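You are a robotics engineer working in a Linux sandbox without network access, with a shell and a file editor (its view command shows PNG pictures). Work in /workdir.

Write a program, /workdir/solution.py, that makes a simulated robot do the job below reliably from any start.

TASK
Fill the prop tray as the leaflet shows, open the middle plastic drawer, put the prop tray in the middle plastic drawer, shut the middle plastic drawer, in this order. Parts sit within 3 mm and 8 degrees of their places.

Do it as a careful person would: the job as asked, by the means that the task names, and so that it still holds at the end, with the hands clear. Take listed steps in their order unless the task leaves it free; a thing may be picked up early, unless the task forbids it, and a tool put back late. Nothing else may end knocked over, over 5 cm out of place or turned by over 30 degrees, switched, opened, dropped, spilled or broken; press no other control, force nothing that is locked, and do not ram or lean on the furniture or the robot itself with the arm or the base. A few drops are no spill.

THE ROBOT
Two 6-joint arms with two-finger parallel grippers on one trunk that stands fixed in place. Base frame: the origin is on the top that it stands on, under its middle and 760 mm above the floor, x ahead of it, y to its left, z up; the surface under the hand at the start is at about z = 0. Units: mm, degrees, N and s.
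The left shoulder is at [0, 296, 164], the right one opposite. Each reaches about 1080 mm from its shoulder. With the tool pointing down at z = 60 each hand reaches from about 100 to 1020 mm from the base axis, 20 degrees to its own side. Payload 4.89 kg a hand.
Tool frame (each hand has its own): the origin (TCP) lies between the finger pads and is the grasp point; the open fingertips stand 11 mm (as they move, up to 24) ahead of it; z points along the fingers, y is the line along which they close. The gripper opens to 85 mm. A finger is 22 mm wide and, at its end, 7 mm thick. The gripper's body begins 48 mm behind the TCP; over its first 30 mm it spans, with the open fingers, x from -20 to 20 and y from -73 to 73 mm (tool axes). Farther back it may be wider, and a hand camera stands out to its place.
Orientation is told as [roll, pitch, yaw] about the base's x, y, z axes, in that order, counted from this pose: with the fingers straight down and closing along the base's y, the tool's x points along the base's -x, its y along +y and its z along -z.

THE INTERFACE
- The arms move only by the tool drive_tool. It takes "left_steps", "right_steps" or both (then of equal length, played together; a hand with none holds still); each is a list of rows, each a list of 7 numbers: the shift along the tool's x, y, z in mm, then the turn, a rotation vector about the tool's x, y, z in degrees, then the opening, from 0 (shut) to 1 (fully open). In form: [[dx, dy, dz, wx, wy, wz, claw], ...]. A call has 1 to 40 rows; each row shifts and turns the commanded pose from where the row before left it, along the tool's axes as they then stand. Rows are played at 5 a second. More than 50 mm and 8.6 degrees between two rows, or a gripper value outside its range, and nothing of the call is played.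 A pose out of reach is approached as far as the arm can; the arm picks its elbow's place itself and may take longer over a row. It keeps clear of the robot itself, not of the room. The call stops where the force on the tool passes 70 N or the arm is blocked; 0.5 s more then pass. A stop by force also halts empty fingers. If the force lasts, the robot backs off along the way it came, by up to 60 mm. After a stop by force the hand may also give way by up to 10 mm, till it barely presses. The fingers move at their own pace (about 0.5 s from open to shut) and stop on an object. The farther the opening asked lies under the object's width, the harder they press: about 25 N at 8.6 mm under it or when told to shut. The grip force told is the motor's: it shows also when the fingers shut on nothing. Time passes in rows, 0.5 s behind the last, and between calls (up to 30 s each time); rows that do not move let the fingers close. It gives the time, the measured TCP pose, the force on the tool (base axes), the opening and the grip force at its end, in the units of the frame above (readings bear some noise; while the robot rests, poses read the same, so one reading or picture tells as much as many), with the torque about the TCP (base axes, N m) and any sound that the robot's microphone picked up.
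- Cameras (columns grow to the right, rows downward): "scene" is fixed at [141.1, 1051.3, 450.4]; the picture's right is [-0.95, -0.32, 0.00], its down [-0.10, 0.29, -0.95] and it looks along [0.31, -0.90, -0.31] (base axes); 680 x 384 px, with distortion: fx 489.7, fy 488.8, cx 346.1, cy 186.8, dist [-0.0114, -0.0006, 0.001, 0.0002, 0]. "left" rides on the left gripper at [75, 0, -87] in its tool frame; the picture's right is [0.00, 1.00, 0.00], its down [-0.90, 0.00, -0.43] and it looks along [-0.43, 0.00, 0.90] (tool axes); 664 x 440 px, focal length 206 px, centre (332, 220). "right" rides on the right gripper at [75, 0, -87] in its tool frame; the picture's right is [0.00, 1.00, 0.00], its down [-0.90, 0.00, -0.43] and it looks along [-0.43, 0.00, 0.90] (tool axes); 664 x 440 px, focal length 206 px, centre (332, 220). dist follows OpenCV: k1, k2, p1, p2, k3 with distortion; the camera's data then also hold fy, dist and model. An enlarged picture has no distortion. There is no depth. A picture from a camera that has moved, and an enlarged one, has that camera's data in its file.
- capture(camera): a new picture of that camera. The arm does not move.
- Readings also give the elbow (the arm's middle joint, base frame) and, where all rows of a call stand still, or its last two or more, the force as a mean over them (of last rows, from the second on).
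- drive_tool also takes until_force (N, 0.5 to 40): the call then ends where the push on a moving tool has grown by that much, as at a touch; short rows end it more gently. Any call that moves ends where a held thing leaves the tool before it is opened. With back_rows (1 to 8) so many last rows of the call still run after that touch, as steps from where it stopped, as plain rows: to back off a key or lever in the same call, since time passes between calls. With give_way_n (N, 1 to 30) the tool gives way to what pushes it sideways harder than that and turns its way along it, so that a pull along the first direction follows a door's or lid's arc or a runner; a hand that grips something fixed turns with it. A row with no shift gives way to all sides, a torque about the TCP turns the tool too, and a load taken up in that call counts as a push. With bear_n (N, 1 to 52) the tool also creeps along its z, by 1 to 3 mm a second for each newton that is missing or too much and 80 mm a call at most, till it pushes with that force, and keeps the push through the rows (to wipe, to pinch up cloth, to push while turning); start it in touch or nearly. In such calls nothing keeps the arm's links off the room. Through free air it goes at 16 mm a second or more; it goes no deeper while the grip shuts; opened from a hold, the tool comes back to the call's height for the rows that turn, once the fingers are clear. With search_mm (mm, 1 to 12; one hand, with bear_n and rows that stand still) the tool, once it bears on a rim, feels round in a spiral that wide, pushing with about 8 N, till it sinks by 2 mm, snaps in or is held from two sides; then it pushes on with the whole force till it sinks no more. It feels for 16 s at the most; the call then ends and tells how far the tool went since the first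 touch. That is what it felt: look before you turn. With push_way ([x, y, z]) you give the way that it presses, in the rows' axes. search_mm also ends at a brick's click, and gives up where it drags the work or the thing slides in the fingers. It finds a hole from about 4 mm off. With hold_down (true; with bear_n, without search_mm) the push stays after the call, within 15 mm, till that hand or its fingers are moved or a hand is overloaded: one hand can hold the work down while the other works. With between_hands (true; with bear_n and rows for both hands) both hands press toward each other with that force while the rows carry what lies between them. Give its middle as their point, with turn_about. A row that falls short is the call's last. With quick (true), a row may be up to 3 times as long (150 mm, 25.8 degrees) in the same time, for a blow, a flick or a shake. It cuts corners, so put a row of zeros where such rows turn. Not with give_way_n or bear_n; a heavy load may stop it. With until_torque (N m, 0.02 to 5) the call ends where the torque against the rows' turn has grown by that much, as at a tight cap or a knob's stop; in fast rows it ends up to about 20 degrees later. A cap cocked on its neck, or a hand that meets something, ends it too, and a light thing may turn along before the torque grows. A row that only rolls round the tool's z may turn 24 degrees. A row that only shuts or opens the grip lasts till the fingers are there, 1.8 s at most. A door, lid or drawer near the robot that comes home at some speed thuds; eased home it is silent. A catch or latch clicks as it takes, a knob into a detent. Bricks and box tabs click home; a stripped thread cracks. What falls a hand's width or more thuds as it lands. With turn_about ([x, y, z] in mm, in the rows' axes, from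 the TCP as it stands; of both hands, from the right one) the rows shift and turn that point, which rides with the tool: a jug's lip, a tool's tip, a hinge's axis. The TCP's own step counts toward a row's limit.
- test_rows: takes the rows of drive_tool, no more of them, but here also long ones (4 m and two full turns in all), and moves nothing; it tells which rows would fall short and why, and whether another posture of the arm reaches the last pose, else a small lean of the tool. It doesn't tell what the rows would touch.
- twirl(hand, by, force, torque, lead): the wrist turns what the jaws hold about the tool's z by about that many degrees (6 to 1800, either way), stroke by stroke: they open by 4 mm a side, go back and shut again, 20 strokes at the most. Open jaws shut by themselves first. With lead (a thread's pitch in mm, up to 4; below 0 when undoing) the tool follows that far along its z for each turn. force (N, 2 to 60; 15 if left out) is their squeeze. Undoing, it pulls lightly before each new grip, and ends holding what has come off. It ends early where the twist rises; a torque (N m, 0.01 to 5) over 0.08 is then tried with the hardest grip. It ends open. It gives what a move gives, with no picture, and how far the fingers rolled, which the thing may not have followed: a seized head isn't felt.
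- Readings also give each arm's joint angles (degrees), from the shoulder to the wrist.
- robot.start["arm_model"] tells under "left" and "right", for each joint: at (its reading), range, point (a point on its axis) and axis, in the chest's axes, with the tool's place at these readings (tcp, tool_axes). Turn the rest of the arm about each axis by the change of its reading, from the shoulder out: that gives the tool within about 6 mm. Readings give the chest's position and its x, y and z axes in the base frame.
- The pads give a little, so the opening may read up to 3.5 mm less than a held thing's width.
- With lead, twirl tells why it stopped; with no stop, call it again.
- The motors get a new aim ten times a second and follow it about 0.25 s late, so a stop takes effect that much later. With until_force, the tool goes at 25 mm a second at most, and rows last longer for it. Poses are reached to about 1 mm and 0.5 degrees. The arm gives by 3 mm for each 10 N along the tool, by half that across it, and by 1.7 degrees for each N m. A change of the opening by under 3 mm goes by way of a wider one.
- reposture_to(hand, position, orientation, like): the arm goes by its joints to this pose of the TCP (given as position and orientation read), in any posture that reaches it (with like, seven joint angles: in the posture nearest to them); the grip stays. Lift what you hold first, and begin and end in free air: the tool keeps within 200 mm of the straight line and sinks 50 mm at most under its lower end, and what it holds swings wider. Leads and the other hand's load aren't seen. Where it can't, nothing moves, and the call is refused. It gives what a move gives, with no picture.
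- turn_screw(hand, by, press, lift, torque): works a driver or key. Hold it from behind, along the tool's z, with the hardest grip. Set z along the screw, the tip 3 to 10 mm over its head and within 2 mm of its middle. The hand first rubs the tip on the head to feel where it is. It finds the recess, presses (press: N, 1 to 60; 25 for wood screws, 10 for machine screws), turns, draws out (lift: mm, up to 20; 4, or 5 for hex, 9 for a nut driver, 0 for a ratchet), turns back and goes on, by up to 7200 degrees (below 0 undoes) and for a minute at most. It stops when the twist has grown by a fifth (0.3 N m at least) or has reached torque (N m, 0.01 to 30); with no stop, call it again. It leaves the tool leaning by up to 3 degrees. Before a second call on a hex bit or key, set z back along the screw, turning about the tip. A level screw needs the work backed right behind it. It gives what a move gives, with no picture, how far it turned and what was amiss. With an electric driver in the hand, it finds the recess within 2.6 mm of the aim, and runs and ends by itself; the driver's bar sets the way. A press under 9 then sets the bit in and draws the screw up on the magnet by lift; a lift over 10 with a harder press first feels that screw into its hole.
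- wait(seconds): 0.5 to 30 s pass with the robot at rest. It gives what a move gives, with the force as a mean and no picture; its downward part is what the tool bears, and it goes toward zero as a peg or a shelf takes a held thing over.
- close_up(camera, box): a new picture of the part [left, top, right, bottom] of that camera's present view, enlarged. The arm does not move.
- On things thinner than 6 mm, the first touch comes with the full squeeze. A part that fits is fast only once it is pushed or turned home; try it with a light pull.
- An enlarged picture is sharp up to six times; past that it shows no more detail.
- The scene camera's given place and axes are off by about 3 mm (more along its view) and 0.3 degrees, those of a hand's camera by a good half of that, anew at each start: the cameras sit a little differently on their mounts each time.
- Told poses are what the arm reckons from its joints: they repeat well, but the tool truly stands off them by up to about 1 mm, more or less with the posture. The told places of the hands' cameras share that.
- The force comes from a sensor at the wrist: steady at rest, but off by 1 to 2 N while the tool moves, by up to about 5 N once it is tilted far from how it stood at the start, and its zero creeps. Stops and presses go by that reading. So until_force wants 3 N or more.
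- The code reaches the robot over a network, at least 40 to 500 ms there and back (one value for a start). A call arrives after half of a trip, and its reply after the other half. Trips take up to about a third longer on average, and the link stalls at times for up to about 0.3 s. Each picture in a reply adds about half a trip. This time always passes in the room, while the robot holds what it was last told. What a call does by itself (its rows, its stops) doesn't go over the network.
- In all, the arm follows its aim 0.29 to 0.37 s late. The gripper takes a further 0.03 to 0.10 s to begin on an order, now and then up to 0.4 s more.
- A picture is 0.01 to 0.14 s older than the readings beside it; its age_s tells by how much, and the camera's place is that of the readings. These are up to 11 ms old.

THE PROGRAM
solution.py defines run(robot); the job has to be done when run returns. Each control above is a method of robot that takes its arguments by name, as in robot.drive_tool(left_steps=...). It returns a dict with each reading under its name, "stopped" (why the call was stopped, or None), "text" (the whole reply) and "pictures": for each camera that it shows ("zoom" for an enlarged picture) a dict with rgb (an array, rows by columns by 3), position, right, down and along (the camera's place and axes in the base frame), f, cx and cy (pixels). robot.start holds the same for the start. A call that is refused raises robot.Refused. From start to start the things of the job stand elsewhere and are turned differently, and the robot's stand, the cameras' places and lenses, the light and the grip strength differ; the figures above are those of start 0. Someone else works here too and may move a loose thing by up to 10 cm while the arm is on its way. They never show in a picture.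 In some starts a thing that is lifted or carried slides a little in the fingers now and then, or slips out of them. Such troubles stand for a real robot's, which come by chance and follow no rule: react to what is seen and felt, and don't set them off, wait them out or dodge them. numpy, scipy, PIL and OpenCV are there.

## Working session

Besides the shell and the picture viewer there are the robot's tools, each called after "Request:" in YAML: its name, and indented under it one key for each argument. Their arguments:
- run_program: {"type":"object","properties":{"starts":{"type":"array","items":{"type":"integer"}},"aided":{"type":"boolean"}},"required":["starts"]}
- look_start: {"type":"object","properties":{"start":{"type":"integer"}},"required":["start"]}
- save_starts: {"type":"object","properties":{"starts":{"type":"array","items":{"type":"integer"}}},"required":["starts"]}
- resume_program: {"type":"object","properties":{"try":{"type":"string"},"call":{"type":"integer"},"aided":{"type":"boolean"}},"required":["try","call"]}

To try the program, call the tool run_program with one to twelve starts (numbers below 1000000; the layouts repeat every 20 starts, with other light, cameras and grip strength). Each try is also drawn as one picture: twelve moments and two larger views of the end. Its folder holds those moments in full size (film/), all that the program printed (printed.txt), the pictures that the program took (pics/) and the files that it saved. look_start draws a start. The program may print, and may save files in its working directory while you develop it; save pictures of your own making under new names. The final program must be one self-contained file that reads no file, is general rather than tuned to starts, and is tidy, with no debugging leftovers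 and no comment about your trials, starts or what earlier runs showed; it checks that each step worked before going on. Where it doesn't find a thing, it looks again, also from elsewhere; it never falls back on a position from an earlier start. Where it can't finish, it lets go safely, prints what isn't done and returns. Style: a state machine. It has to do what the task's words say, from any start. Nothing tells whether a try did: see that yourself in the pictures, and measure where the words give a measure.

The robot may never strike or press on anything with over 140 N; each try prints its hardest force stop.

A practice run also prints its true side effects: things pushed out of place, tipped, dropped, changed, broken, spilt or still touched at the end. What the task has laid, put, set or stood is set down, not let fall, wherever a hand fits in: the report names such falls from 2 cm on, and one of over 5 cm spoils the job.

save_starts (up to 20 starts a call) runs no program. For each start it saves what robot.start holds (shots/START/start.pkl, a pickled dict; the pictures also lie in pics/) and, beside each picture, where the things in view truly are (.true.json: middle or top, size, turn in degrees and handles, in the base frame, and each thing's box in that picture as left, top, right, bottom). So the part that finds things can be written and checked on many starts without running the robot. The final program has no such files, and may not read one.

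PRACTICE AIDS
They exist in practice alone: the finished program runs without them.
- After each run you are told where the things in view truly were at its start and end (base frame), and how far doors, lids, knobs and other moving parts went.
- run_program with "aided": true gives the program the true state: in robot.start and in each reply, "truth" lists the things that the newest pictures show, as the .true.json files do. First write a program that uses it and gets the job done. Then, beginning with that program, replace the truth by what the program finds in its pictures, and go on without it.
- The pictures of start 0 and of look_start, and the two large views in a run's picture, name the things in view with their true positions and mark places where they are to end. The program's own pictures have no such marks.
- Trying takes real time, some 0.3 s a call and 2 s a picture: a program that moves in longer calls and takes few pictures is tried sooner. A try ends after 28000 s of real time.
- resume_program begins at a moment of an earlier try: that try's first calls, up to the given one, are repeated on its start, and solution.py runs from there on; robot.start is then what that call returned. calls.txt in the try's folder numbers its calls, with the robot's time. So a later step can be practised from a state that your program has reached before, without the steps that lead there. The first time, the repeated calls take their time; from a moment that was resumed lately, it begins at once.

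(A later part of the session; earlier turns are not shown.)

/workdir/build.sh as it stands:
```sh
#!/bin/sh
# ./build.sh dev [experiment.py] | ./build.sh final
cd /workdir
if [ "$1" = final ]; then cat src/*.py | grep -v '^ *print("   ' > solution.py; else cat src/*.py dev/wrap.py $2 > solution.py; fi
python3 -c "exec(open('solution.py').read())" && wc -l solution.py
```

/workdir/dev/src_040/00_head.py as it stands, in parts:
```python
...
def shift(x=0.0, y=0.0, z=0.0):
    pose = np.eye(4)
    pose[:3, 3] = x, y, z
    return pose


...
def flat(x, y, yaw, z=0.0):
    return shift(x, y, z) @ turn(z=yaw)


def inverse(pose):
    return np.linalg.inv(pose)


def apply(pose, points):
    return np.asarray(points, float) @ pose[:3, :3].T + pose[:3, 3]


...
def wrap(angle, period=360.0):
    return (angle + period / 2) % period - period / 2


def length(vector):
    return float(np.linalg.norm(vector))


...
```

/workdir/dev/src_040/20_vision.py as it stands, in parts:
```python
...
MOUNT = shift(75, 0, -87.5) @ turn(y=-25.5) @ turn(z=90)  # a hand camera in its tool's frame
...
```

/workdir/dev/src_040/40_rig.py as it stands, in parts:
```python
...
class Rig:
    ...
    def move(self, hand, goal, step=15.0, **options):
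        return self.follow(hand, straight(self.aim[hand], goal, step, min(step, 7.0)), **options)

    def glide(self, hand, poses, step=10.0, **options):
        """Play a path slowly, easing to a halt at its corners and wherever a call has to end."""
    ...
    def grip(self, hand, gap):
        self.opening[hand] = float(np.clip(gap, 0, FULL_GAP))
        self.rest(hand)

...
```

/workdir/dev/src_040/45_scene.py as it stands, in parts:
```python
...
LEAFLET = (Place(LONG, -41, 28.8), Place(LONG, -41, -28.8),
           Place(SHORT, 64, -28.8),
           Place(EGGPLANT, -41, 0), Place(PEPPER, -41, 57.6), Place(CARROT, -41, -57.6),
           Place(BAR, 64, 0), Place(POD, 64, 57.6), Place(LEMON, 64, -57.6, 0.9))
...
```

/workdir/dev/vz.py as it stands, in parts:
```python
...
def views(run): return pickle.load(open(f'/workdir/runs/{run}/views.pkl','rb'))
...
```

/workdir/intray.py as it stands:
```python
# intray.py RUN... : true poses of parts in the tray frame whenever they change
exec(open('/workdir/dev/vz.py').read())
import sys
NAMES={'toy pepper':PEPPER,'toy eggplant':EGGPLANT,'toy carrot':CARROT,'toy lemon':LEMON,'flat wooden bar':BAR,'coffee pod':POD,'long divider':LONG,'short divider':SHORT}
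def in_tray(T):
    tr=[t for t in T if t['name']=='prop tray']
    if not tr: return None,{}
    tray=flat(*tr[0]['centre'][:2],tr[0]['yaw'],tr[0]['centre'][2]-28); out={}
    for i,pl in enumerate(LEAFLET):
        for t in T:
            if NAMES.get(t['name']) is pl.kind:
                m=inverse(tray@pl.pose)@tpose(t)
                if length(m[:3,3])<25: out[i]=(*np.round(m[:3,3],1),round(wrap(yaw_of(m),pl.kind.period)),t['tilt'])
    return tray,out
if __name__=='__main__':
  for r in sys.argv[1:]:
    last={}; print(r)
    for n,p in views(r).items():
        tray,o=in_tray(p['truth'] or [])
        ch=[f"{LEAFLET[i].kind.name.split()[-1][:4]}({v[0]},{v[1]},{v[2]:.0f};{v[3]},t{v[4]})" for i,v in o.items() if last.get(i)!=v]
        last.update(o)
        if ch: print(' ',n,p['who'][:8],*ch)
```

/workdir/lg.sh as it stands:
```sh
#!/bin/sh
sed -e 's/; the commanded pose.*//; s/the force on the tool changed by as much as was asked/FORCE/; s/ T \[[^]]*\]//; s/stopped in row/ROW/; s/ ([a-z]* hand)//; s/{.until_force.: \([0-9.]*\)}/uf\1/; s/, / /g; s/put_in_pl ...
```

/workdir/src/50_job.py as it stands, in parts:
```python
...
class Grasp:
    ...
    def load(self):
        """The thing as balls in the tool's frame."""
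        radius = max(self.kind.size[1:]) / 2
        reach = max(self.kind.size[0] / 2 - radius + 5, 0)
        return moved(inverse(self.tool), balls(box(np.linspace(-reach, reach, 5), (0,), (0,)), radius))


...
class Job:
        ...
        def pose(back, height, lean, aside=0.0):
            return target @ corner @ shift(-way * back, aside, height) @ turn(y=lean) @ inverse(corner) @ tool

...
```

Request:
run_program:
  starts: [61,62,67,70]
  aided: true

```text
start 61: the program ran to its end; ended at 1449 s after 603 calls; force stops 0; side effects: screwdriver small was pushed out of place; picture: runs/042_start61/film.png
truly, at the start (base frame, mm): prop tray middle [268.0, -95.0, 28.0], turned -82.0 degrees; long divider middle [429.0, -43.0, 22.0], turned -89.0 degrees; long divider middle [474.0, -43.0, 22.0], turned -89.0 degrees; short divider middle [519.0, -42.0, 22.0], turned -89.0 degrees; toy carrot middle [269.0, -419.0, 20.0], turned -13.0 degrees; toy eggplant middle [317.0, -262.0, 16.0], turned 171.0 degrees; toy pepper middle [569.0, -396.0, 22.0], turned -123.0 degrees; toy lemon middle [253.0, -513.0, 25.0], turned 116.0 degrees; flat wooden bar middle [545.0, -282.0, 8.0], turned -92.0 degrees; coffee pod middle [473.0, -625.0, 22.0], turned 22.0 degrees; toy carrot middle [400.0, 117.0, 20.0], turned -159.0 degrees; toy eggplant middle [397.0, 241.0, 16.0], turned -52.0 degrees; toy lemon middle [293.0, 241.0, 25.0], turned 95.0 degrees; coffee pod middle [283.0, 83.0, 22.0], turned -30.0 degrees; middle plastic drawer middle [732.0, -601.0, 136.0], slid to 0.0 (shut 0.0, open 210.0); middle plastic drawer inside top [694.0, -573.0, 122.0], turned -126.0 degrees
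truly, at the end (base frame, mm): prop tray middle [268.0, -97.0, 28.0], turned -82.0 degrees; long divider middle [234.0, -60.0, 14.0], turned -82.0 degrees; long divider middle [291.0, -51.0, 14.0], turned -82.0 degrees; short divider middle [249.0, -164.0, 14.0], turned -82.0 degrees; toy carrot middle [269.0, -419.0, 20.0], turned -13.0 degrees; toy eggplant middle [317.0, -262.0, 16.0], turned 171.0 degrees; toy pepper middle [317.0, -49.0, 24.0], turned -75.0 degrees; toy lemon middle [253.0, -513.0, 25.0], turned 116.0 degrees; flat wooden bar middle [280.0, -66.0, 20.0], turned -76.0 degrees; coffee pod middle [473.0, -625.0, 22.0], turned 22.0 degrees; toy carrot middle [206.0, -66.0, 24.0], turned -82.0 degrees; toy eggplant middle [247.0, -59.0, 18.0], turned -72.0 degrees; toy lemon middle [293.0, 241.0, 25.0], turned 95.0 degrees; coffee pod middle [283.0, 83.0, 22.0], turned -30.0 degrees; middle plastic drawer middle [732.0, -601.0, 136.0], slid to 0.0 (shut 0.0, open 210.0); middle plastic drawer inside top [694.0, -573.0, 122.0], turned -126.0 degrees
truly, parts that move: middle plastic drawer slides from 0 (shut) to 210 (open) mm: 0 at the start, 0 to 0 on the way, 0 at the end; top plastic drawer slides from 0 (shut) to 210 (open) mm: 0 at the start, 0 to 0 on the way, 0 at the end
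PLACE: TEST DROP eggplant at row 3 of 15
PLACE: TEST DROP pepper at row 12 of 15
PLACE: TEST DROP carrot at row 0 of 39
PLACE: TEST DROP wooden bar at row 12 of 14
ADJUST: stopped in row 6 (right hand): the force on the tool changed by as much as was asked; the commanded pose now lies on the row's line, as far along as the tool got
ADJUST: stopped in row 6 (right hand): the force on the tool changed by as much as was asked; the commanded pose now lies on the row's line, as far along as the tool got
ADJUST: stopped in row 6 (right hand): the force on the tool changed by as much as was asked; the commanded pose now lies on the row's line, as far along as the tool got
ADJUST: stopped in row 6 (right hand): the force on the tool changed by as much as was asked; the commanded pose now lies on the row's line, as far along as the tool got
ADJUST: stopped in row 6 (right hand): the force on the tool changed by as much as was asked; the commanded pose now lies on the row's line, as far along as the tool got
ADJUST: stopped in row 6 (right hand): the force on the tool changed by as much as was asked; the commanded pose now lies on the row's line, as far along as the tool got
PICK: no wooden bar is in sight and in reach
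PICK: no wooden bar is in sight and in reach
PICK: no wooden bar is in sight and in reach
PICK: no wooden bar is in sight and in reach
PICK: no wooden bar is in sight and in reach
PICK: no wooden bar is in sight and in reach
Not done: the eggplant is not in its place; the wooden bar is not in its place; the coffee pod is not in its place; the lemon is not in its place; the tray is not in the drawer

start 62: the program ran to its end; ended at 1243 s after 575 calls; force stops 0; side effects: none; picture: runs/042_start62/film.png
truly, at the start (base frame, mm): prop tray middle [187.0, 19.0, 28.0], turned -80.0 degrees; long divider middle [368.0, 54.0, 22.0], turned -75.0 degrees; long divider middle [412.0, 65.0, 22.0], turned -75.0 degrees; short divider middle [455.0, 77.0, 22.0], turned -75.0 degrees; toy carrot middle [256.0, -271.0, 20.0], turned -48.0 degrees; toy eggplant middle [210.0, -177.0, 16.0], turned -4.0 degrees; toy pepper middle [532.0, -287.0, 22.0], turned -82.0 degrees; toy lemon middle [346.0, -481.0, 25.0], turned -105.0 degrees; flat wooden bar middle [563.0, 71.0, 8.0], turned -108.0 degrees; coffee pod middle [252.0, -418.0, 22.0], turned 70.0 degrees; toy carrot middle [294.0, 235.0, 20.0], turned -105.0 degrees; toy lemon middle [240.0, 417.0, 25.0], turned 20.0 degrees; coffee pod middle [405.0, 296.0, 22.0], turned -125.0 degrees; middle plastic drawer middle [674.0, -430.0, 136.0], slid to 0.0 (shut 0.0, open 210.0); top plastic drawer middle [674.0, -430.0, 216.0], slid to 0.0 (shut 0.0, open 210.0); small plastic cabinet middle [677.0, -432.0, 158.0], turned -131.0 degrees
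truly, at the end (base frame, mm): prop tray middle [638.0, -397.0, 150.0], turned -131.0 degrees; long divider middle [644.0, -346.0, 136.0], turned -131.0 degrees; long divider middle [687.0, -384.0, 136.0], turned -131.0 degrees; toy carrot middle [621.0, -327.0, 145.0], turned -122.0 degrees; toy eggplant middle [663.0, -364.0, 142.0], turned -128.0 degrees; toy pepper middle [708.0, -404.0, 149.0], turned -131.0 degrees; toy lemon middle [554.0, -407.0, 152.0], turned -131.0 degrees; flat wooden bar middle [597.0, -444.0, 134.0], turned -131.0 degrees; coffee pod middle [639.0, -484.0, 149.0], turned 107.0 degrees; toy carrot middle [32.0, 211.0, 20.0], turned -49.0 degrees; toy eggplant middle [160.0, 238.0, 16.0], turned -45.0 degrees; toy lemon middle [240.0, 417.0, 25.0], turned 20.0 degrees; coffee pod middle [-14.0, 85.0, 20.0], turned -97.0 degrees; middle plastic drawer middle [675.0, -430.0, 136.0], slid to -0.0 (shut 0.0, open 210.0); top plastic drawer middle [675.0, -430.0, 216.0], slid to 0.2 (shut 0.0, open 210.0); small plastic cabinet middle [677.0, -432.0, 158.0], turned -131.0 degrees
truly, parts that move: middle plastic drawer slides from 0 (shut) to 210 (open) mm: 0 at the start, 0 to 204.1 on the way, -0 at the end; top plastic drawer slides from 0 (shut) to 210 (open) mm: 0 at the start, 0 to 0.2 on the way, 0.2 at the end
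PLACE: TEST DROP eggplant at row 2 of 13
PLACE: TEST DROP pepper at row 1 of 13
PLACE: TEST DROP carrot at row 8 of 10
PLACE: TEST DROP wooden bar at row 12 of 15
ADJUST: no way for the left hand
PLACE: TEST DROP coffee pod at row 10 of 12
PLACE: TEST DROP lemon at row 7 of 19
The job is done.

start 67: the program ran to its end; ended at 1669 s after 731 calls; force stops 0; side effects: marker red was pushed out of place; picture: runs/042_start67/film.png
truly, at the start (base frame, mm): prop tray middle [313.0, 56.0, 28.0], turned 16.0 degrees; long divider middle [480.0, 65.0, 22.0], turned -90.0 degrees; long divider middle [525.0, 65.0, 22.0], turned -90.0 degrees; short divider middle [570.0, 65.0, 22.0], turned -90.0 degrees; toy carrot middle [330.0, -389.0, 20.0], turned -48.0 degrees; toy eggplant middle [249.0, -205.0, 16.0], turned 171.0 degrees; toy pepper middle [603.0, -158.0, 22.0], turned 144.0 degrees; toy lemon middle [321.0, -528.0, 25.0], turned 107.0 degrees; flat wooden bar middle [658.0, 125.0, 8.0], turned 45.0 degrees; coffee pod middle [497.0, -488.0, 22.0], turned 30.0 degrees; toy carrot middle [413.0, 462.0, 20.0], turned -176.0 degrees; toy eggplant middle [305.0, 203.0, 16.0], turned 1.0 degrees; toy lemon middle [297.0, 401.0, 25.0], turned -75.0 degrees; coffee pod middle [483.0, 391.0, 22.0], turned -165.0 degrees; middle plastic drawer middle [810.0, -465.0, 136.0], slid to 0.0 (shut 0.0, open 210.0); middle plastic drawer inside top [792.0, -421.0, 122.0], turned -157.0 degrees
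truly, at the end (base frame, mm): prop tray middle [350.0, -106.0, 40.0], turned 16.0 degrees; long divider middle [319.0, -146.0, 31.0], turned -164.0 degrees; long divider middle [301.0, -92.0, 27.0], turned -164.0 degrees; short divider middle [419.0, -116.0, 24.0], turned -164.0 degrees; toy carrot middle [330.0, -389.0, 20.0], turned -48.0 degrees; toy eggplant middle [248.0, -206.0, 16.0], turned 170.0 degrees; toy pepper middle [302.0, -52.0, 32.0], turned 8.0 degrees; toy lemon middle [321.0, -528.0, 25.0], turned 107.0 degrees; flat wooden bar middle [412.0, -78.0, 19.0], turned 16.0 degrees; coffee pod middle [497.0, -488.0, 22.0], turned 30.0 degrees; toy carrot middle [354.0, -174.0, 35.0], turned 22.0 degrees; toy eggplant middle [306.0, -108.0, 33.0], turned 18.0 degrees; toy lemon middle [297.0, 401.0, 25.0], turned -75.0 degrees; coffee pod middle [495.0, 380.0, 22.0], turned -163.0 degrees; middle plastic drawer middle [810.0, -465.0, 136.0], slid to 0.0 (shut 0.0, open 210.0); middle plastic drawer inside top [792.0, -421.0, 122.0], turned -157.0 degrees
truly, parts that move: middle plastic drawer slides from 0 (shut) to 210 (open) mm: 0 at the start, 0 to 0 on the way, 0 at the end
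e tool changed by as much as was asked; the commanded pose now lies on the row's line, as far along as the tool got
PICK: stopped in row 8 (left hand): the force on the tool changed by as much as was asked; the commanded pose now lies on the row's line, as far along as the tool got
PICK: stopped in row 10 (left hand): the force on the tool changed by as much as was asked; the commanded pose now lies on the row's line, as far along as the tool got
PICK: stopped in row 8 (left hand): the force on the tool changed by as much as was asked; the commanded pose now lies on the row's line, as far along as the tool got
PICK: stopped in row 7 (left hand): the force on the tool changed by as much as was asked; the commanded pose now lies on the row's line, as far along as the tool got
PICK: stopped in row 10 (left hand): the force on the tool changed by as much as was asked; the commanded pose now lies on the row's line, as far along as the tool got
PICK: stopped in row 7 (left hand): the force on the tool changed by as much as was asked; the commanded pose now lies on the row's line, as far along as the tool got
PICK: stopped in row 7 (left hand): the force on the tool changed by as much as was asked; the commanded pose now lies on the row's line, as far along as the tool got
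PICK: stopped in row 10 (left hand): the force on the tool changed by as much as was asked; the commanded pose now lies on the row's line, as far along as the tool got
PICK: stopped in row 10 (left hand): the force on the tool changed by as much as was asked; the commanded pose now lies on the row's line, as far along as the tool got
PICK: stopped in row 7 (left hand): the force on the tool changed by as much as was asked; the commanded pose now lies on the row's line, as far along as the tool got
PLACE: TEST DROP wooden bar at row 10 of 12
SLIDE_CLEAR: the wooden bar cannot be got at
SLIDE_CLEAR: the wooden bar cannot be got at
SLIDE_CLEAR: the wooden bar cannot be got at
SLIDE_CLEAR: the wooden bar cannot be got at
PICK: the fingers did not close on the wooden bar
PLACE: the tray is not where it was
PLACE: the tray is not where it was
PLACE: the tray is not where it was
PLACE: the tray is not where it was
PLACE: the tray is not where it was
PLACE: the tray is not where it was
PLACE: the tray is not where it was
PICK: the wooden bar is not where it was
Not done: the wooden bar is not in its place; the coffee pod is not in its place; the lemon is not in its place; the tray is not in the drawer

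start 70: the program ran to its end; ended at 1124 s after 569 calls; force stops 0; side effects: none; picture: runs/042_start70/film.png
truly, at the start (base frame, mm): prop tray middle [302.0, -11.0, 28.0], turned 80.0 degrees; long divider middle [450.0, 13.0, 22.0], turned -88.0 degrees; long divider middle [495.0, 15.0, 22.0], turned -88.0 degrees; short divider middle [540.0, 16.0, 22.0], turned -88.0 degrees; toy carrot middle [378.0, -548.0, 20.0], turned 7.0 degrees; toy eggplant middle [377.0, -227.0, 16.0], turned 148.0 degrees; toy pepper middle [606.0, -292.0, 22.0], turned -115.0 degrees; toy lemon middle [510.0, -558.0, 25.0], turned -157.0 degrees; flat wooden bar middle [704.0, -5.0, 8.0], turned -13.0 degrees; coffee pod middle [468.0, -428.0, 22.0], turned 100.0 degrees; toy carrot middle [388.0, 189.0, 20.0], turned 101.0 degrees; toy eggplant middle [489.0, 183.0, 16.0], turned 18.0 degrees; toy lemon middle [278.0, 196.0, 25.0], turned 99.0 degrees; coffee pod middle [300.0, 378.0, 22.0], turned -159.0 degrees; middle plastic drawer middle [795.0, -481.0, 136.0], slid to 0.0 (shut 0.0, open 210.0); top plastic drawer middle [795.0, -481.0, 216.0], slid to 0.0 (shut 0.0, open 210.0)
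truly, at the end (base frame, mm): prop tray middle [766.0, -441.0, 150.0], turned -144.0 degrees; long divider middle [792.0, -440.0, 147.0], turned 49.0 degrees; short divider middle [698.0, -456.0, 136.0], turned 37.0 degrees; toy carrot middle [378.0, -548.0, 20.0], turned 7.0 degrees; toy eggplant middle [797.0, -412.0, 139.0], turned -139.0 degrees; toy pepper middle [834.0, -465.0, 146.0], turned -150.0 degrees; toy lemon middle [510.0, -558.0, 25.0], turned -157.0 degrees; flat wooden bar middle [715.0, -478.0, 134.0], turned 36.0 degrees; coffee pod middle [496.0, -83.0, 20.0], turned -77.0 degrees; toy carrot middle [765.0, -370.0, 146.0], turned -145.0 degrees; toy eggplant middle [489.0, 183.0, 16.0], turned 18.0 degrees; toy lemon middle [680.0, -434.0, 152.0], turned -143.0 degrees; coffee pod middle [748.0, -526.0, 149.0], turned -95.0 degrees; middle plastic drawer middle [795.0, -481.0, 136.0], slid to 0.7 (shut 0.0, open 210.0); middle plastic drawer inside top [767.0, -442.0, 122.0], turned -144.0 degrees; marker cap middle [453.0, -363.0, 10.0], turned -124.0 degrees
truly, parts that move: middle plastic drawer slides from 0 (shut) to 210 (open) mm: 0 at the start, 0 to 203.5 on the way, 0.7 at the end; top plastic drawer slides from 0 (shut) to 210 (open) mm: 0 at the start, 0 to 0 on the way, 0 at the end
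PLACE: stopped in row 5 (right hand): the force on the tool changed by as much as was asked; the commanded pose now lies on the row's line, as far along as the tool got
PLACE: TEST DROP eggplant at row 4 of 12
PLACE: stopped in row 6 (right hand): the force on the tool changed by as much as was asked; the commanded pose now lies on the row's line, as far along as the tool got
SET_ASIDE: stopped in row 13 (right hand): the force on the tool changed by as much as was asked; the commanded pose now lies on the row's line, as far along as the tool got
ADJUST: stopped in row 6 (right hand): the force on the tool changed by as much as was asked; the commanded pose now lies on the row's line, as far along as the tool got
PLACE: TEST DROP pepper at row 10 of 28
ADJUST: stopped in row 2 (right hand): the force on the tool changed by as much as was asked; the commanded pose now lies on the row's line, as far along as the tool got
PLACE: TEST DROP carrot at row 0 of 8
PLACE: TEST DROP wooden bar at row 10 of 15
PLACE: TEST DROP coffee pod at row 11 of 18
PLACE: TEST DROP lemon at row 3 of 8
Not done: the eggplant is not in its place
```

```bash
cd /workdir; ./lg.sh 042_start70 160 | grep -v '^     off' | grep -m1 -B14 -A6 '^PLACE: ROW'; ./lg.sh 042_start70 110 | grep -E 'state|^[A-Z]|sits long|depth|tamped|stray|grasp' | sed 's/np.float64//g; s/  */ /g' | tr '\n' ';' | cut -c1-4200
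```

```text
   state PLACE
#25 49.4 experiment/put/spoiled r n9  [309.2 31.1 159.6] [-0.1 0.0 79.9] F [0.3 0.1 0.4] gap 2.8 29.8 
#26 pic experiment/put/locate_tray ('long divider' [309.0 31.0 128.0] -100.0 0)
   tray [ 1.79 -0.73 -0.06  1.    0.93]
#27 52.0 experiment/put/spoiled r n8  [266.8 -47.4 96.3] [-0.1 -0.1 79.9] F [0.0 0.2 0.3] gap 2.8 30.1 
#28 pic experiment/put/tool_in_part ('long divider' [267.0 -47.0 65.0] -100.0 0)
   held long divider [-0.77 -0.01  0.   -0.   -0.   -0.02  1.    0.37]
#29 53.7 experiment/put/slot_in/come_down/feel_to/spoiled r n3 uf5.0 [266.0 -46.6 82.8] [0.3 -3.1 79.9] F [0.3 0.0 0.4] gap 2.8 30.4 
#30 55.0 experiment/put/slot_in/come_down/feel_to/spoiled r n3 uf5.0 [266.6 -46.1 71.7] [0.2 -3.1 79.9] F [-0.1 0.1 0.5] gap 2.8 30.2 
#31 56.2 experiment/put/slot_in/feel_to/spoiled r n2 uf10 [266.6 -46.2 61.8] [0.3 -3.1 79.9] F [0.2 0.4 0.1] gap 2.8 30.0 
#32 57.9 experiment/put/slot_in/spoiled r n5 uf4 [266.0 -45.8 53.0] [0.2 -3.1 79.9] F [0.2 0.0 0.4] gap 2.8 30.2 
#33 59.1 experiment/put/slot_in/spoiled r n2  [266.2 -46.6 53.1] [0.3 -3.1 79.9] F [-0.3 0.0 0.5] gap 2.8 30.7 
#34 60.2 experiment/put/slot_in/spoiled r n2  [266.3 -48.6 52.3] [-0.1 -3.4 79.4] F [0.0 0.2 0.7] gap 2.8 30.5 
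#35 61.9 experiment/put/slot_in/feel_to/spoiled r n5 uf5 [266.2 -48.5 49.2] [-0.1 -3.3 79.4] F [0.5 -0.3 0.7] gap 2.8 29.9 ROW 5: FORCE
PLACE: ROW 5: FORCE
   state RECOVER
#36 64.8 experiment/recover/spoiled r n11  [266.1 -52.3 110.1] [-0.1 -3.4 79.4] F [0.4 0.1 0.1] gap 2.8 30.5 
   state SET_ASIDE
#37 67.0 experiment/set_aside/travel/spoiled r n7  [265.1 -194.7 105.5] [0.4 0.2 91.6] F [0.2 0.3 0.3] gap 2.8 30.2 
#38 70.4 experiment/set_aside/come_down/feel_to/spoiled r n13 uf5.0 [265.5 -195.3 42.5] [0.4 0.2 91.6] F [-0.3 0.0 0.5] gap 2.8 30.6 
#39 71.5 experiment/set_aside/set_down/spoiled r n14 uf3 [265.6 -195.2 42.1] [0.3 0.2 91.6] F [0.1 0.1 0.6] gap 2.8 29.9 ROW 2: FORCE
 state SURVEY; state INSPECT; state PICK; grasp long divider right 7 True 23 [495. 13. 22.] [-0. 0. 20.]; state PLACE;PLACE: ROW 5: FORCE; state RECOVER; state SET_ASIDE; state PICK; grasp long divider right 9 True 23 [ 265. -195. 10.] [-0. 0. 20.]; state PLACE; depth -0.1 0; state INSPECT; sits long divider [-0.01 -0.59 -0.07 0.99]; state PICK; grasp long divider right 5 True 23 [450. 11. 22.] [-0. 0. 20.]; state PLACE; depth -0.2 0; state INSPECT; sits long divider [-0.08 -0.59 -0.07 0.99]; sits long divider [-0.03 0.66 0.18 0.98]; state PICK; grasp short divider right 8 True 23 [539. 14. 22.] [-0. 0. 20.]; state PLACE; depth -0.1 0; state INSPECT; sits long divider [-0.08 -0.59 -0.07 0.99]; sits long divider [-0.04 0.67 0.2 0.98]; state PICK; grasp eggplant right 6 True 51.3 [ 376. -229. 16.] [16. 0. 21.]; state PLACE;PLACE: TEST DROP eggplant at row 4 of 12; state RECOVER; state SEARCH; stray [(0.99 31 (334.7) (-92.8) (25.5))]; state PICK; grasp eggplant right 2 True 51.3 [335. -93. 25.] [16. 0. 21.]; state PLACE;PLACE: ROW 6: FORCE; state RECOVER; state SET_ASIDE;SET_ASIDE: ROW 13: FORCE; state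 RECOVER; state SET_ASIDE; state PICK; grasp eggplant right 7 True 51.3 [ 295. -195. 16.] [16. 0. 21.]; state PLACE; state INSPECT; sits long divider [ 0.01 -0.18 0.04 0.9 ]; sits long divider [ 0.02 -2.18 -0. 0.1 ]; state ADJUST;ADJUST: ROW 6: FORCE; state RECOVER; state SURVEY; state INSPECT; sits long divider [ 0.02 -0.42 0.11 0.97]; sits long divider [-0. 5.03 -0.24 0.25]; state PICK; grasp pepper right 7 True 62.6 [ 606. -294. 22.] [ 6. 0. 19.]; state PLACE;PLACE: TEST DROP pepper at row 10 of 28; state RECOVER; state SEARCH; stray [(1.01 45 (547.4) (-154.4) (22.5))]; state PICK; grasp pepper right 4 True 62.6 [ 547. -154. 22.] [ 6. 0. 19.]; state PLACE; state INSPECT; sits long divider [-0.03 -0.1 0.02 0.98]; sits long divider [ 0.07 -0.61 1.35 0.11]; state ADJUST; state INSPECT; sits long divider [-0.04 -0.08 0.04 0.98]; sits long divider [ 0.05 3.43 -0.6 0.17]; state ADJUST; state INSPECT; sits long divider [-0.02 -0.41 0.09 0.93]; sits long divider [ 0.01 -2.08 -0.01 0.13]; state ADJUST;ADJUST: ROW 2: FORCE; state RECOVER; state SURVEY; state INSPECT; sits long divider [0.07 0.49 0.05 0.98]; sits long divider [-0.01 2.01 1.16 0.28]; state ADJUST; state INSPECT; sits long divider [-0.04 -0.28 0.09 0.98]; sits long divider [ 0. -0.14 0.92 0.13]; state ADJUST; state INSPECT; sits long divider [-0.06 -0.51 0.06 0.99]; sits long divider [ 0.07 -1.24 0.8 0.11]; state ADJUST; state INSPECT; sits long divider [-0.02 0.74 0.03 0.98]; sits long divider [ 0.06 3.64 -0.92 0.3 ]; state ADJUST; state INSPECT; sits long divider [-0.08 0.72 0.05 0.99]; sits long divider [ 0.04 4.43 -0.03 0.31]; state PICK; grasp carrot right 26 True 60 [389. 187. 20.] [16. 0. 20.]; state PLACE;PLACE: TEST DROP carrot at row 0 of 8; state RECOVER; state SEARCH; stray [(1.03 40 (389.1) (170.6) (20.0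))]; state PICK; grasp carrot left 4 True 60 [389. 171. 20.] [16. 0. 20.]; state PLACE; state INSPECT; sits long divider [-0.01 0.4 0.09 0.98]; sits long divider [ 0.07 -3.97 -0. 0.22]; state ADJUST; state INSPECT; sits long divider [-0.03 0.4 0.08 0.99]; sits long divider [ 0.04 -4.1 -0.35 0.22]; state PICK; grasp wooden bar right 22 True 52 [702. -8. 8.] [-0. 0. 26.]; state PLACE;PLACE: TEST DROP wooden bar at row 10 of 15; state RECOVER; state SEARCH; stray [(1.03 15 (422.3) (42.2) (29.5))]; state PICK; grasp wooden bar right 5 True 52 [422. 42. 30.] [-0. 0. 26.]; state PLACE; state INSPECT; sits long divider [-0.02 0.69 0.04 0.98]; sits long divider [ 0.11 -3.12 -0.27 0.29]; state PICK; grasp coffee pod right 19 True 65 [ 468. -431. 22.] [-0. 0. 22.]; state PLACE;PLACE: TEST DROP coffee pod at row 11 of 18; state RECOVER; state SEARCH; stray [(0.48 44 (375.1) (-38.1) (22.0))]; state SURVEY; state INSPECT; sits long divider [-0.04 0.42 0.07 0.99]; sits long divider [ 0. 4.67 -0.04 0.46]; state PICK; grasp coffee pod left 1045 True 65 [300. 379. 22.] [-0. 0. 22.]; state PLACE; state INSPECT; sits long divider [-0.02 0.37 0.08 0.99]; sits long divider [ 0.05 -4.08 -0.38 0.21]; state PICK; grasp lemon left 23 True 71 [280. 198. 26.] [-0. 0. 16.]; state PLACE;P
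```

```bash
cd /workdir && cat > slides.py <<'E'
exec(open('/workdir/intray.py').read().split("if __name__")[0])
import glob,os
S={}
for d in sorted(glob.glob('/workdir/runs/0*')):
    r=os.path.basename(d)
    if int(r[:3]) not in (17,18,21,22,36,39,40,42): continue
    try: V=pickle.load(open(d+'/views.pkl','rb'))
    except Exception: continue
    for n,p in V.items():
        if 'tool_in_part' not in p['who'] or not p.get('truth') or p.get('tool') is None: continue
        told=shift(*p['position']); told[:3,:3]=np.column_stack([p['right'],p['down'],p['along']]); tool=told@inverse(MOUNT)
        exp=tool@inverse(p['tool']); kind=LEAFLET[p['place']].kind
        ts=[t for t in p['truth'] if NAMES.get(t['name']) is kind]
        if not ts: continue
        t=min(ts,key=lambda t:length(np.array(t['centre'])-exp[:3,3]))
        S.setdefault(kind.name,[]).append((round(t['centre'][2]-exp[2,3],1),t['tilt'],r,n))
for k,v in S.items():
    z=np.array([a[0] for a in v]); m=np.median(z)
    print(k,len(v),'median',m,[(float(a[0]),a[1],a[2][1:3]+'_'+a[2][9:],a[3]) for a in v if abs(a[0]-m)>1.6])
E
python3 slides.py; for f in runs/0{17,18,21,22,36,39,40}*/log.txt; do grep -B40 "left the tool" $f | grep -E '   grasp|^[A-Z_]+: .*left the tool' | sed 's/; the comm.*//' | grep -B1 'left the' | cut -c1-50 | tr '\n' ' '; done; echo; cat runs/0{22,36,39,40}*/log.txt | grep -v start44 | grep 'sits .* divider' | awk '{gsub(/[\[\]]/,""); print $NF}' | sort -n | awk '$1<0.85' | tr '\n' ' '
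```

```text
long divider 78 median 0.15000000000000002 [(-2.3, 0, '22_32', 28), (-11.4, 1, '39_47', 28), (-2.8, 1, '39_47', 79), (-10.9, 0, '42_70', 28)]
short divider 38 median 0.2 [(-3.7, 0, '36_42', 76)]
eggplant 39 median 0.2 [(-1.5, 151, '42_70', 144), (-3.3, 143, '42_70', 168)]
pepper 38 median 0.05 [(2.2, 90, '42_61', 177), (-3.5, 145, '42_67', 216), (-3.0, 90, '42_70', 225)]
carrot 38 median -0.15000000000000002 []
wooden bar 35 median 0.1 [(-2.6, 0, '22_35', 205)]
coffee pod 40 median 0.0 []
lemon 27 median -0.1 [(2.7, 0, '36_40', 234), (2.7, 0, '40_56', 219)]
   grasp long divider right 7 True 23 [522.   1.   PICK: stopped in row 3 (right hand): the held thin    grasp long divider right 1006 True 23 [477.   2 PLACE: stopped in row 10 (right hand): the held th    grasp long divider right 1007 True 23 [458.  51 PLACE: stopped in row 8 (right hand): the held thi    grasp wooden bar left 21 True 52 [ 677. -235.   WITHDRAW: stopped in row 29 (left hand): the held     grasp wooden bar right 3 True 52 [ 591. -305.   PLACE: stopped in row 11 (right hand): the held th    grasp wooden bar right 14 True 52 [708. -40.    PLACE: stopped in row 7 (right hand): the held thi STOW: stopped in row 20 (right hand): the held thi ADJUST: stopped in row 2 (right hand): the held th 
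0.22 0.25 0.25 0.26 0.27 0.28 0.29 0.31 0.32 0.32 0.33 0.34 0.35 0.36 0.62 0.72 0.73 0.73 0.74 0.77 0.78 0.79 0.81 0.81 
```

```bash
cd /workdir; cat > st.sh <<'E'
#!/bin/sh
# st.sh RUN : one-line story
/workdir/lg.sh $1 110 | grep -E 'state|^[A-Z]|depth|tamped|stray|grasp|   slide|adjust [a-z]* *\[|unload' | grep -v '^#' | sed 's/np.float64//g; s/[()]//g; s/  */ /g; s/ state //; s/ divider//; s/\. / /g' | tr '\n' ';'
echo
E
chmod +x st.sh; ./st.sh 042_start67 | sed 's/.*DROP eggplant/DROP eggplant/' | cut -c1-3300; python3 - <<'E'
import pickle
for r in ('042_start61','042_start67'):
    V=pickle.load(open(f'/workdir/runs/{r}/views.pkl','rb'))
    print([(k,V[k]['who'].split('/')[1][:3]) for k in V if 'inspect' in V[k]['who']], [k for k in V if 'search' in V[k]['who']][::3])
E
```

```text
DROP eggplant at row 0 of 7;RECOVER;SEARCH; stray [1.06 31 293.0 202.5 15.5];PICK; grasp eggplant right 10 True 51.3 [293 203 16.] [16 -0 21.];PLACE;INSPECT;PICK; grasp pepper right 6 True 62.6 [ 601 -158 22.] [ 6 0 19.];PLACE;PLACE: TEST DROP pepper at row 7 of 20;RECOVER;SEARCH; stray [0.96 45 451.4 -111.2 22.5];PICK; grasp pepper right 1 True 62.6 [ 451 -111 22.] [ 6 0 19.];PLACE;INSPECT;PICK; grasp carrot left 15 True 60 [415 464 20.] [16 0 20.];PLACE;PLACE: TEST DROP carrot at row 4 of 25;RECOVER;SEARCH; stray [0.95 40 480.1 433.2 20.0];PICK; grasp carrot left 4 True 60 [480 433 20.] [16 -0 20.];PICK: ROW 8: FORCE;RECOVER;SEARCH; stray [0.98 40 481.0 432.8 20.0];PICK; grasp carrot left 34 True 60 [481 433 20.] [16 -0 26.];PICK: ROW 8: FORCE;RECOVER;SEARCH; stray [0.94 40 481.1 432.7 20.0];PICK; grasp carrot left 123 False 60 [481 433 20.] [ 9 0 18.];PICK: ROW 7: FORCE;RECOVER;SEARCH; stray [0.98 40 481.1 432.6 20.0];PICK; grasp carrot left 124 False 60 [481 433 20.] [23 -0 18.];PICK: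 ROW 7: FORCE;RECOVER;SEARCH; stray [0.97 40 481.1 432.8 20.0];PICK; grasp carrot left 134 False 60 [481 433 20.] [16 -5 19.];PICK: ROW 10: FORCE;RECOVER;SEARCH; stray [1.0 40 480.8 432.7 20.0];PICK; grasp carrot left 144 False 50 [481 433 20.] [16 5 19.];PICK: ROW 6: FORCE;RECOVER;SEARCH; stray [0.98 40 481.0 431.7 20.0];PICK; grasp carrot left 144 False 50 [481 432 20.] [16 5 19.];PICK: ROW 6: FORCE;RECOVER;SEARCH; stray [0.98 40 481.1 432.7 20.0];PICK; grasp carrot left 153 False 60 [481 433 20.] [ 9 0 24.];PICK: ROW 8: FORCE;RECOVER;SEARCH; stray [1.01 40 481.0 432.8 20.0];PICK; grasp carrot left 153 False 60 [481 433 20.] [ 9 -5 18.];PICK: ROW 10: FORCE;RECOVER;SEARCH; stray [0.99 40 481.1 432.8 20.0];PICK; grasp carrot left 154 True 60 [481 433 20.] [16 -0 20.];PICK: ROW 8: FORCE;RECOVER;SEARCH; stray [1.0 40 481.2 432.7 20.0];PICK; grasp carrot left 154 False 60 [481 433 20.] [23 -0 24.];PICK: ROW 7: FORCE;RECOVER;SEARCH; stray [1.03 40 481.2 432.8 20.0];PICK; grasp carrot left 159 False 60 [481 433 20.] [23 -5 18.];PICK: ROW 10: FORCE;RECOVER;SEARCH; stray [1.02 40 481.1 433.0 20.0];PICK; grasp carrot left 164 False 60 [481 433 20.] [16 5 25.];PICK: ROW 7: FORCE;RECOVER;SEARCH; stray [1.01 40 480.9 431.9 20.0];PICK; grasp carrot left 164 False 60 [481 432 20.] [16 5 25.];PICK: ROW 7: FORCE;RECOVER;SEARCH; stray [1.02 40 481.1 432.9 20.0];PICK; grasp carrot left 158 False 60 [481 433 20.] [ 5 0 16.];PICK: ROW 10: FORCE;RECOVER;SEARCH; stray [1.02 40 480.9 432.8 20.0];PICK; grasp carrot left 164 False 60 [481 433 20.] [16 -5 25.];PICK: ROW 10: FORCE;RECOVER;SEARCH; stray [1.04 40 481.1 432.9 20.0];PICK; grasp carrot left 164 False 50 [481 433 20.] [23 5 18.];PICK: ROW 7: FORCE;RECOVER;SEARCH; stray [1.0 40 480.9 432.7 20.0];PICK; grasp carrot left 164 False 60 [481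 433 20.] [ 16 -10 17.];SET_ASIDE;PICK; grasp carrot left 5 True 60 [445 480 20.] [16 -0 20.];PLACE;INSPECT;PICK; grasp wooden bar left 9 True 52 [660 126 8.] [-0 0 26.];PLACE;PLACE: TEST DROP wooden bar at row 10 of 12;RECOVER;SEARCH; stray [0.9 15 366.5 66.8 11.5];PICK;SLIDE_CLEAR;SLIDE_CLEAR: the wooden bar cannot be got at;RECOVER;SEARCH; stray [0.93 15 366.7 67.0 11.5];PICK;SLIDE_CLEAR;SLIDE_CLEAR: the wooden bar cannot be got at;RECOVER;SEARCH; stray [0.94 15 366.9 66.7 11.5];PICK;SLID
[(41, 'ins'), (69, 'ins'), (93, 'ins'), (132, 'ins'), (186, 'ins'), (199, 'ins'), (237, 'ins'), (267, 'ins'), (294, 'ins'), (321, 'ins'), (348, 'ins'), (375, 'ins'), (402, 'ins'), (429, 'ins'), (442, 'ins'), (472, 'ins'), (502, 'ins'), (532, 'ins'), (562, 'ins'), (592, 'ins')] [108, 147, 213, 251, 447, 477, 507, 537, 567, 597]
[(101, 'ins'), (125, 'ins'), (149, 'ins'), (187, 'ins'), (225, 'ins'), (499, 'ins')] [22, 52, 163, 201, 240, 253, 266, 279, 292, 305, 318, 331, 344, 357, 370, 383, 396, 409, 422, 435, 448, 461, 513, 521, 529, 537, 545, 559, 573, 587, 726]
```

```bash
cd /workdir && cat src/30_arm.py
```

```text
# ---------------------------------------------------------------- the arms and what they keep clear of

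def cross(a, b):
    return np.array([a[1] * b[2] - a[2] * b[1], a[2] * b[0] - a[0] * b[2], a[0] * b[1] - a[1] * b[0]])


def balls(points, radius):
    """Rows of x, y, z and radius."""
    return np.column_stack([points, np.broadcast_to(radius, len(points))])


def moved(pose, spheres):
    return balls(apply(pose, spheres[:, :3]), spheres[:, 3])


def hand_balls(gap):
    """The gripper with its camera, in the tool's frame."""
    half, tip, knuckle = gap / 2, tip_reach(gap), -68 - gap / 4
    finger = [(7, half + 3.5, tip - 4, 4), (4, half + 6.5, tip - 13, 7), (4, half + 6.5, tip - 27, 7),
              (8, half + 8, tip - 47, 12), (6, half + 22, tip - 50, 10),
              (5, half / 2 + 41, (tip - 50 + knuckle) / 2, 11), (3, 54 + gap / 12, knuckle, 13)]
    body = [(0, -18, -78, 27), (0, 18, -78, 27), (0, 0, -118, 41), (0, 0, -150, 41), (0, 0, -182, 42),
            (0, 0, -214, 42), (82, 0, -101, 24), (52, 0, -116, 14), (-42, 0, -96, 20), (-42, 0, -116, 20)]
    return np.array([(a * x, b * y, z, r) for x, y, z, r in finger for a in (-1, 1) for b in (-1, 1)] + body)


class Arm:
    """One arm, worked out as a right arm (the left one is its mirror image)."""

    def __init__(self, model, chest):
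        points = np.array(model["point"]) + chest
        across = np.array(model["axis"][1])
        self.base = points[0]
        self.mirror = np.array([1.0, -np.sign(self.base[1]), 1.0])
        sideways = (points - self.base) @ across
        planar = points - np.outer(sideways, across)
        self.shoulder_side, self.elbow_side, self.wrist_side = np.abs(sideways[[1, 3, 5]])
        self.upper, self.fore = length(planar[3] - planar[1]), length(planar[4] - planar[3])
        to_tcp = np.array(model["tcp"]) + chest - points[5]
        self.wrist, self.tool = abs(to_tcp @ model["axis"][5]), abs(to_tcp @ model["axis"][6])
        self.limits = np.delete(np.array(model["range"], float), 2, axis=0) + (2, -2)
        self.limits[2, 0], self.limits[4] = 10, (20, 145)  # short of stretching out and of folding the wrist up
        self.flipped = False  # whether the wrist stands over a level tool, instead of hanging under it

    def posture(self, pose):
        """The arm as balls with its tool at this pose, and the least travel left in a joint; None if out of reach."""
        x, z = pose[:3, 0] * self.mirror, pose[:3, 2] * self.mirror
        hub = (pose[:3, 3] - self.base) * self.mirror - self.tool * z
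        radius = np.hypot(hub[0], hub[1])
        if radius < self.wrist_side + 30:
            return None
        pan = np.arctan2(hub[1], hub[0]) - np.arcsin(self.wrist_side / radius)
        out, side = np.array([np.cos(pan), np.sin(pan), 0.0]), np.array([-np.sin(pan), np.cos(pan), 0.0])
        link = unit(cross(side, z) if self.flipped else cross(z, side))
        wrist = hub - self.wrist * link
        r, h = wrist @ out, wrist[2]
        cosine = (r * r + h * h - self.upper ** 2 - self.fore ** 2) / (2 * self.upper * self.fore)
        if abs(cosine) > 1:
            return None
        bend = np.arccos(cosine)
        lean = np.arctan2(r, h) - np.arctan2(self.fore * np.sin(bend), self.upper + self.fore * cosine)
        joints = np.degrees([pan, lean, bend, lean + bend + np.arctan2(link[2], link @ out),
                             np.arccos(z @ side), np.arctan2(cross(link, -x) @ z, link @ -x)])
        travel = min((joints - self.limits[:, 0]).min(), (self.limits[:, 1] - joints).min())
        elbow = self.upper * (np.sin(lean) * out + np.cos(lean) * UP)
        knee = r * out + h * UP + self.elbow_side * side
        chain = np.vstack([
            balls([hub, hub - 22 * z, (hub + wrist) / 2, wrist - 20 * link, (wrist + knee) / 2, knee - 20 * side], 50),
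            balls(np.linspace(knee, elbow + self.elbow_side * side, 8), (46, 46, 46, 46, 46, 46, 52, 70)),
            balls(np.linspace(elbow, 0 * UP, 6) + self.shoulder_side * side, (78, 58, 58, 58, 58, 78)),
            balls([0 * UP, -100 * UP], 78)])
        return balls(chain[:, :3] * self.mirror + self.base, chain[:, 3]), travel


def spacing(first, second):
    """The least room between two sets of balls."""
    return (np.linalg.norm(first[:, None, :3] - second[:, :3], axis=2) - first[:, 3:] - second[:, 3]).min()


class Solid:
    """A convex obstacle."""
    FACETS = np.array([unit(v) for v in itertools.product(range(-2, 3), repeat=3) if 2 in np.abs(v)])

    def __init__(self, points, pose=np.eye(4)):
        self.normals = np.vstack([self.FACETS, ConvexHull(points).equations[:, :3]]) @ pose[:3, :3].T
        self.offsets = (apply(pose, points) @ self.normals.T).max(axis=0)

    def distances(self, points):
        return (points @ self.normals.T - self.offsets).max(axis=1)

    def spacing(self, spheres):
        return (self.distances(spheres[:, :3]) - spheres[:, 3]).min()


def leeway(solids, spheres, poses):
    """The least room between any of the solids and these balls at any of the poses."""
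    spheres = np.vstack([moved(pose, spheres) for pose in poses])
    return min(solid.spacing(spheres) for solid in solids)


CAMERA_POSTS = {"post": box((50, 225), (-780, -600), (0, 530)),  # they stand by the robot's trunk
                "mast": box((-200, 15), (-25, 25), (0, 900)),
                "foot": np.vstack([box((-200, 68), (-28, 28), (0, 86)), box((-35, 35), (-50, 50), (0, 48))])}
CLUTTER_TOP = 68.0  # nothing loose on the table is higher
NO_LOAD = np.zeros((0, 4))


def lean_and_twist(pose):
    """A tool's pose as a turn about the upright, followed by a lean (a rotation vector)."""
    axis = cross(-UP, pose[:3, 2])
    lean = unit(axis) * np.degrees(np.arctan2(length(axis), -pose[2, 2]))
    return lean, yaw_of(turn(*-lean) @ pose @ DOWN)


def shares(rows, ease=0):
    """How much of a way is done after each row; easing in and out takes so many rows more."""
    count = int(max(np.ceil(rows), 1)) + ease
    paces = np.minimum(np.minimum(np.arange(count) + 1, count - np.arange(count)), ease + 1)
    return np.cumsum(paces) / paces.sum()


def blend(start, goal, share):
    return shift(*(goal - start)[:3, 3] * share) @ start @ turn(*rotation_of(inverse(start) @ goal) * share)


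def straight(start, goal, step=30.0, angle=7.0):
    """Poses from start (left out) to goal."""
    return [blend(start, goal, share) for share in shares(max(apart(start, goal) / step, askew(start, goal) / angle))]


def swing(start, goal, centre, long_way):
    """Poses that lead round a centre from start (left out) to goal, easing in and out."""
    ends = []
    for pose in (start, goal):
        x, y, _ = pose[:3, 3] - centre
        lean, twist = lean_and_twist(pose)
        ends.append(np.array([np.hypot(x, y), np.arctan2(y, x), pose[2, 3], twist, *lean]))
    change = ends[1] - ends[0]
    change[3] = wrap(change[3]) - long_way * np.copysign(360, wrap(change[3]))
    far = length(change[:3] * (1, max(ends[0][0], ends[1][0]), 1))
    poses = []
    for share in shares(max(far / 40, (abs(change[3]) + length(change[4:])) / 8), 1):
        radius, bearing, z, twist, *lean = ends[0] + share * change
        poses.append(shift(centre[0] + radius * np.cos(bearing), centre[1] + radius * np.sin(bearing), z)
                     @ turn(*lean) @ turn(z=twist) @ DOWN)
    return poses


class Room:
    """Tells where one hand may be, with its fingers as they stand and what it holds, and finds it a way."""

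    def __init__(self, arm, other_arm, solids, gap=FULL_GAP, load=NO_LOAD):
        self.arm, self.other_arm, self.solids = arm, other_arm, list(solids)
        self.hand = np.vstack([hand_balls(gap), load])

    def lowest(self, pose):
        return (self.hand[:, :3] @ pose[2, :3] - self.hand[:, 3]).min() + pose[2, 3]

    def raised(self, pose, floor):
        return shift(z=max(0.0, floor - self.lowest(pose))) @ pose

    def clearance(self, pose):
        """The least room round hand and arm; the arm is asked for more, since it is known less well."""
        posture = self.arm.posture(pose)
        if posture is None:
            return -np.inf
        (arm, travel), hand = posture, moved(pose, self.hand)
        body = np.vstack([hand, arm + (0, 0, 0, 5)])
        return min(3 * travel, spacing(body, self.other_arm) - 20, spacing(hand, arm[6:]), spacing(arm[:6], arm[14:]),
                   (arm[:6, 2] - arm[:6, 3]).min() - CLUTTER_TOP, *(solid.spacing(body) for solid in self.solids))

    def allows(self, poses, margin=8.0, floor=-np.inf):
        return all(self.lowest(pose) >= floor and self.clearance(pose) >= margin for pose in poses)

    def route(self, start, goal, floor=CLUTTER_TOP):
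        """Poses that lead up, over and down from start to goal, as low as there is room; None if there are none."""
        if self.clearance(goal) < 0:
            return None
        tightest = min(self.clearance(start), self.clearance(goal), 24.0)
        margin = max(min(tightest / 2, tightest - 2), -15.0)
        twists = [lean_and_twist(pose)[1] for pose in (start, goal)]
        detours = [[]] + [[flat(x, np.copysign(y, self.arm.base[1]), twist) @ DOWN for twist in twists]
                          for x, y in ((360, 170), (420, 0))]
        for stops, extra in itertools.product(detours, (6, 60, 140, 240, 330)):
            corners = [self.raised(pose, floor + extra) for pose in (start, *stops, goal)]
            path, descent = straight(start, corners[0]), straight(corners[-1], goal)
            if not self.allows(path + descent, margin):
                continue
            for a, b in zip(corners, corners[1:]):
                legs = (swing(a, b, self.arm.base, long_way) for long_way in (False, True))
                leg = next((leg for leg in legs if self.allows(leg, margin, floor)), None)
                if leg is None:
                    break
                path += leg
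            else:
                return path + descent
        return None
```

```bash
cd /workdir && cat > dev/e19.py <<'E'
def tray_state(job):
    T = job.rig.robot.capture(camera=job.hand)['truth']
    tr = [t for t in T if t['name'] == 'prop tray'][0]; tray = flat(*tr['centre'][:2], tr['yaw'], tr['centre'][2] - 28)
    o = []
    for t in T:
        p = apply(inverse(tray), t['centre'])
        if t is not tr and abs(p[:2]).max() < 140 and 'tilt' in t and 'holder' not in t['name']: o.append(f"{t['name'].split()[-1][:3]}({p[0]:.0f},{p[1]:.0f},{p[2]:.0f};{wrap(t['yaw'] - tr['yaw'], 180):.0f},t{t['tilt']})")
    print(*o)
def experiment(job):
    """resumed with the tab gripped: drop, regrip, drop higher"""
    rig = job.rig; h = 'right'; rig.opening[h] = 0; base = rig.pose(h)
    for height in (15, 25, 35, 50, 70, 90):
        rig.glide(h, [shift(z=height) @ base], 5)
        rig.grip(h, 9.2)
        rig.grip(h, 30)
        rig.move(h, shift(z=120) @ base)
        print(height, end=' '); tray_state(job)
        if rig.move(h, base, 5, until_force=5): break
        rig.grip(h, 0)
E
./build.sh dev dev/e19.py
```

```text
1974 solution.py
```

Request:
resume_program:
  try: "036_start43"
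  call: 244
  aided: true

```text
start 43: the program ran to its end; ended at 466 s after 5 calls; force stops 0; side effects: none; picture: runs/043_start43/film.png
truly, at the start (base frame, mm): prop tray middle [290.0, -40.0, 28.0], turned -172.0 degrees; long divider middle [476.0, 4.0, 22.0], turned -92.0 degrees; long divider middle [521.0, 3.0, 22.0], turned -92.0 degrees; short divider middle [566.0, 1.0, 22.0], turned -92.0 degrees; toy carrot middle [287.0, -344.0, 20.0], turned -53.0 degrees; toy eggplant middle [254.0, -237.0, 16.0], turned -161.0 degrees; toy pepper middle [346.0, -478.0, 22.0], turned 112.0 degrees; toy lemon middle [485.0, -510.0, 25.0], turned 107.0 degrees; flat wooden bar middle [390.0, -192.0, 8.0], turned 115.0 degrees; coffee pod middle [609.0, -223.0, 22.0], turned 42.0 degrees; toy carrot middle [443.0, 194.0, 20.0], turned 25.0 degrees; toy eggplant middle [312.0, 186.0, 16.0], turned -134.0 degrees; toy lemon middle [385.0, 394.0, 25.0], turned -149.0 degrees; coffee pod middle [436.0, 283.0, 22.0], turned 87.0 degrees; middle plastic drawer middle [765.0, -529.0, 136.0], slid to 0.0 (shut 0.0, open 210.0); middle plastic drawer inside top [725.0, -504.0, 122.0], turned -123.0 degrees
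truly, at the end (base frame, mm): prop tray middle [286.0, -38.0, 28.0], turned -173.0 degrees; long divider middle [323.0, -4.0, 14.0], turned -173.0 degrees; long divider middle [330.0, -61.0, 14.0], turned -173.0 degrees; short divider middle [219.0, -17.0, 14.0], turned -173.0 degrees; toy carrot middle [287.0, -344.0, 20.0], turned -53.0 degrees; toy eggplant middle [254.0, -237.0, 16.0], turned -161.0 degrees; toy pepper middle [335.0, -90.0, 26.0], turned -172.0 degrees; toy lemon middle [485.0, -510.0, 25.0], turned 107.0 degrees; flat wooden bar middle [222.0, -46.0, 12.0], turned -173.0 degrees; coffee pod middle [609.0, -223.0, 22.0], turned 42.0 degrees; toy carrot middle [319.0, 25.0, 24.0], turned -173.0 degrees; toy eggplant middle [326.0, -33.0, 20.0], turned -173.0 degrees; toy lemon middle [215.0, 12.0, 29.0], turned -172.0 degrees; coffee pod middle [230.0, -103.0, 26.0], turned 54.0 degrees; middle plastic drawer middle [593.0, -419.0, 136.0], slid to 203.3 (shut 0.0, open 210.0); middle plastic drawer inside top [553.0, -393.0, 122.0], turned -123.0 degrees
truly, parts that move: middle plastic drawer slides from 0 (shut) to 210 (open) mm: 0 at the start, 0 to 203.3 on the way, 203.3 at the end
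CRASH KeyError('centre')15   cpu 0.048802369999999984
```

```bash
cd /workdir && sed -i "s/    for t in T:/    for t in [t for t in T if 'centre' in t]:/" dev/e19.py && ./build.sh dev dev/e19.py
```

```text
1974 solution.py
```

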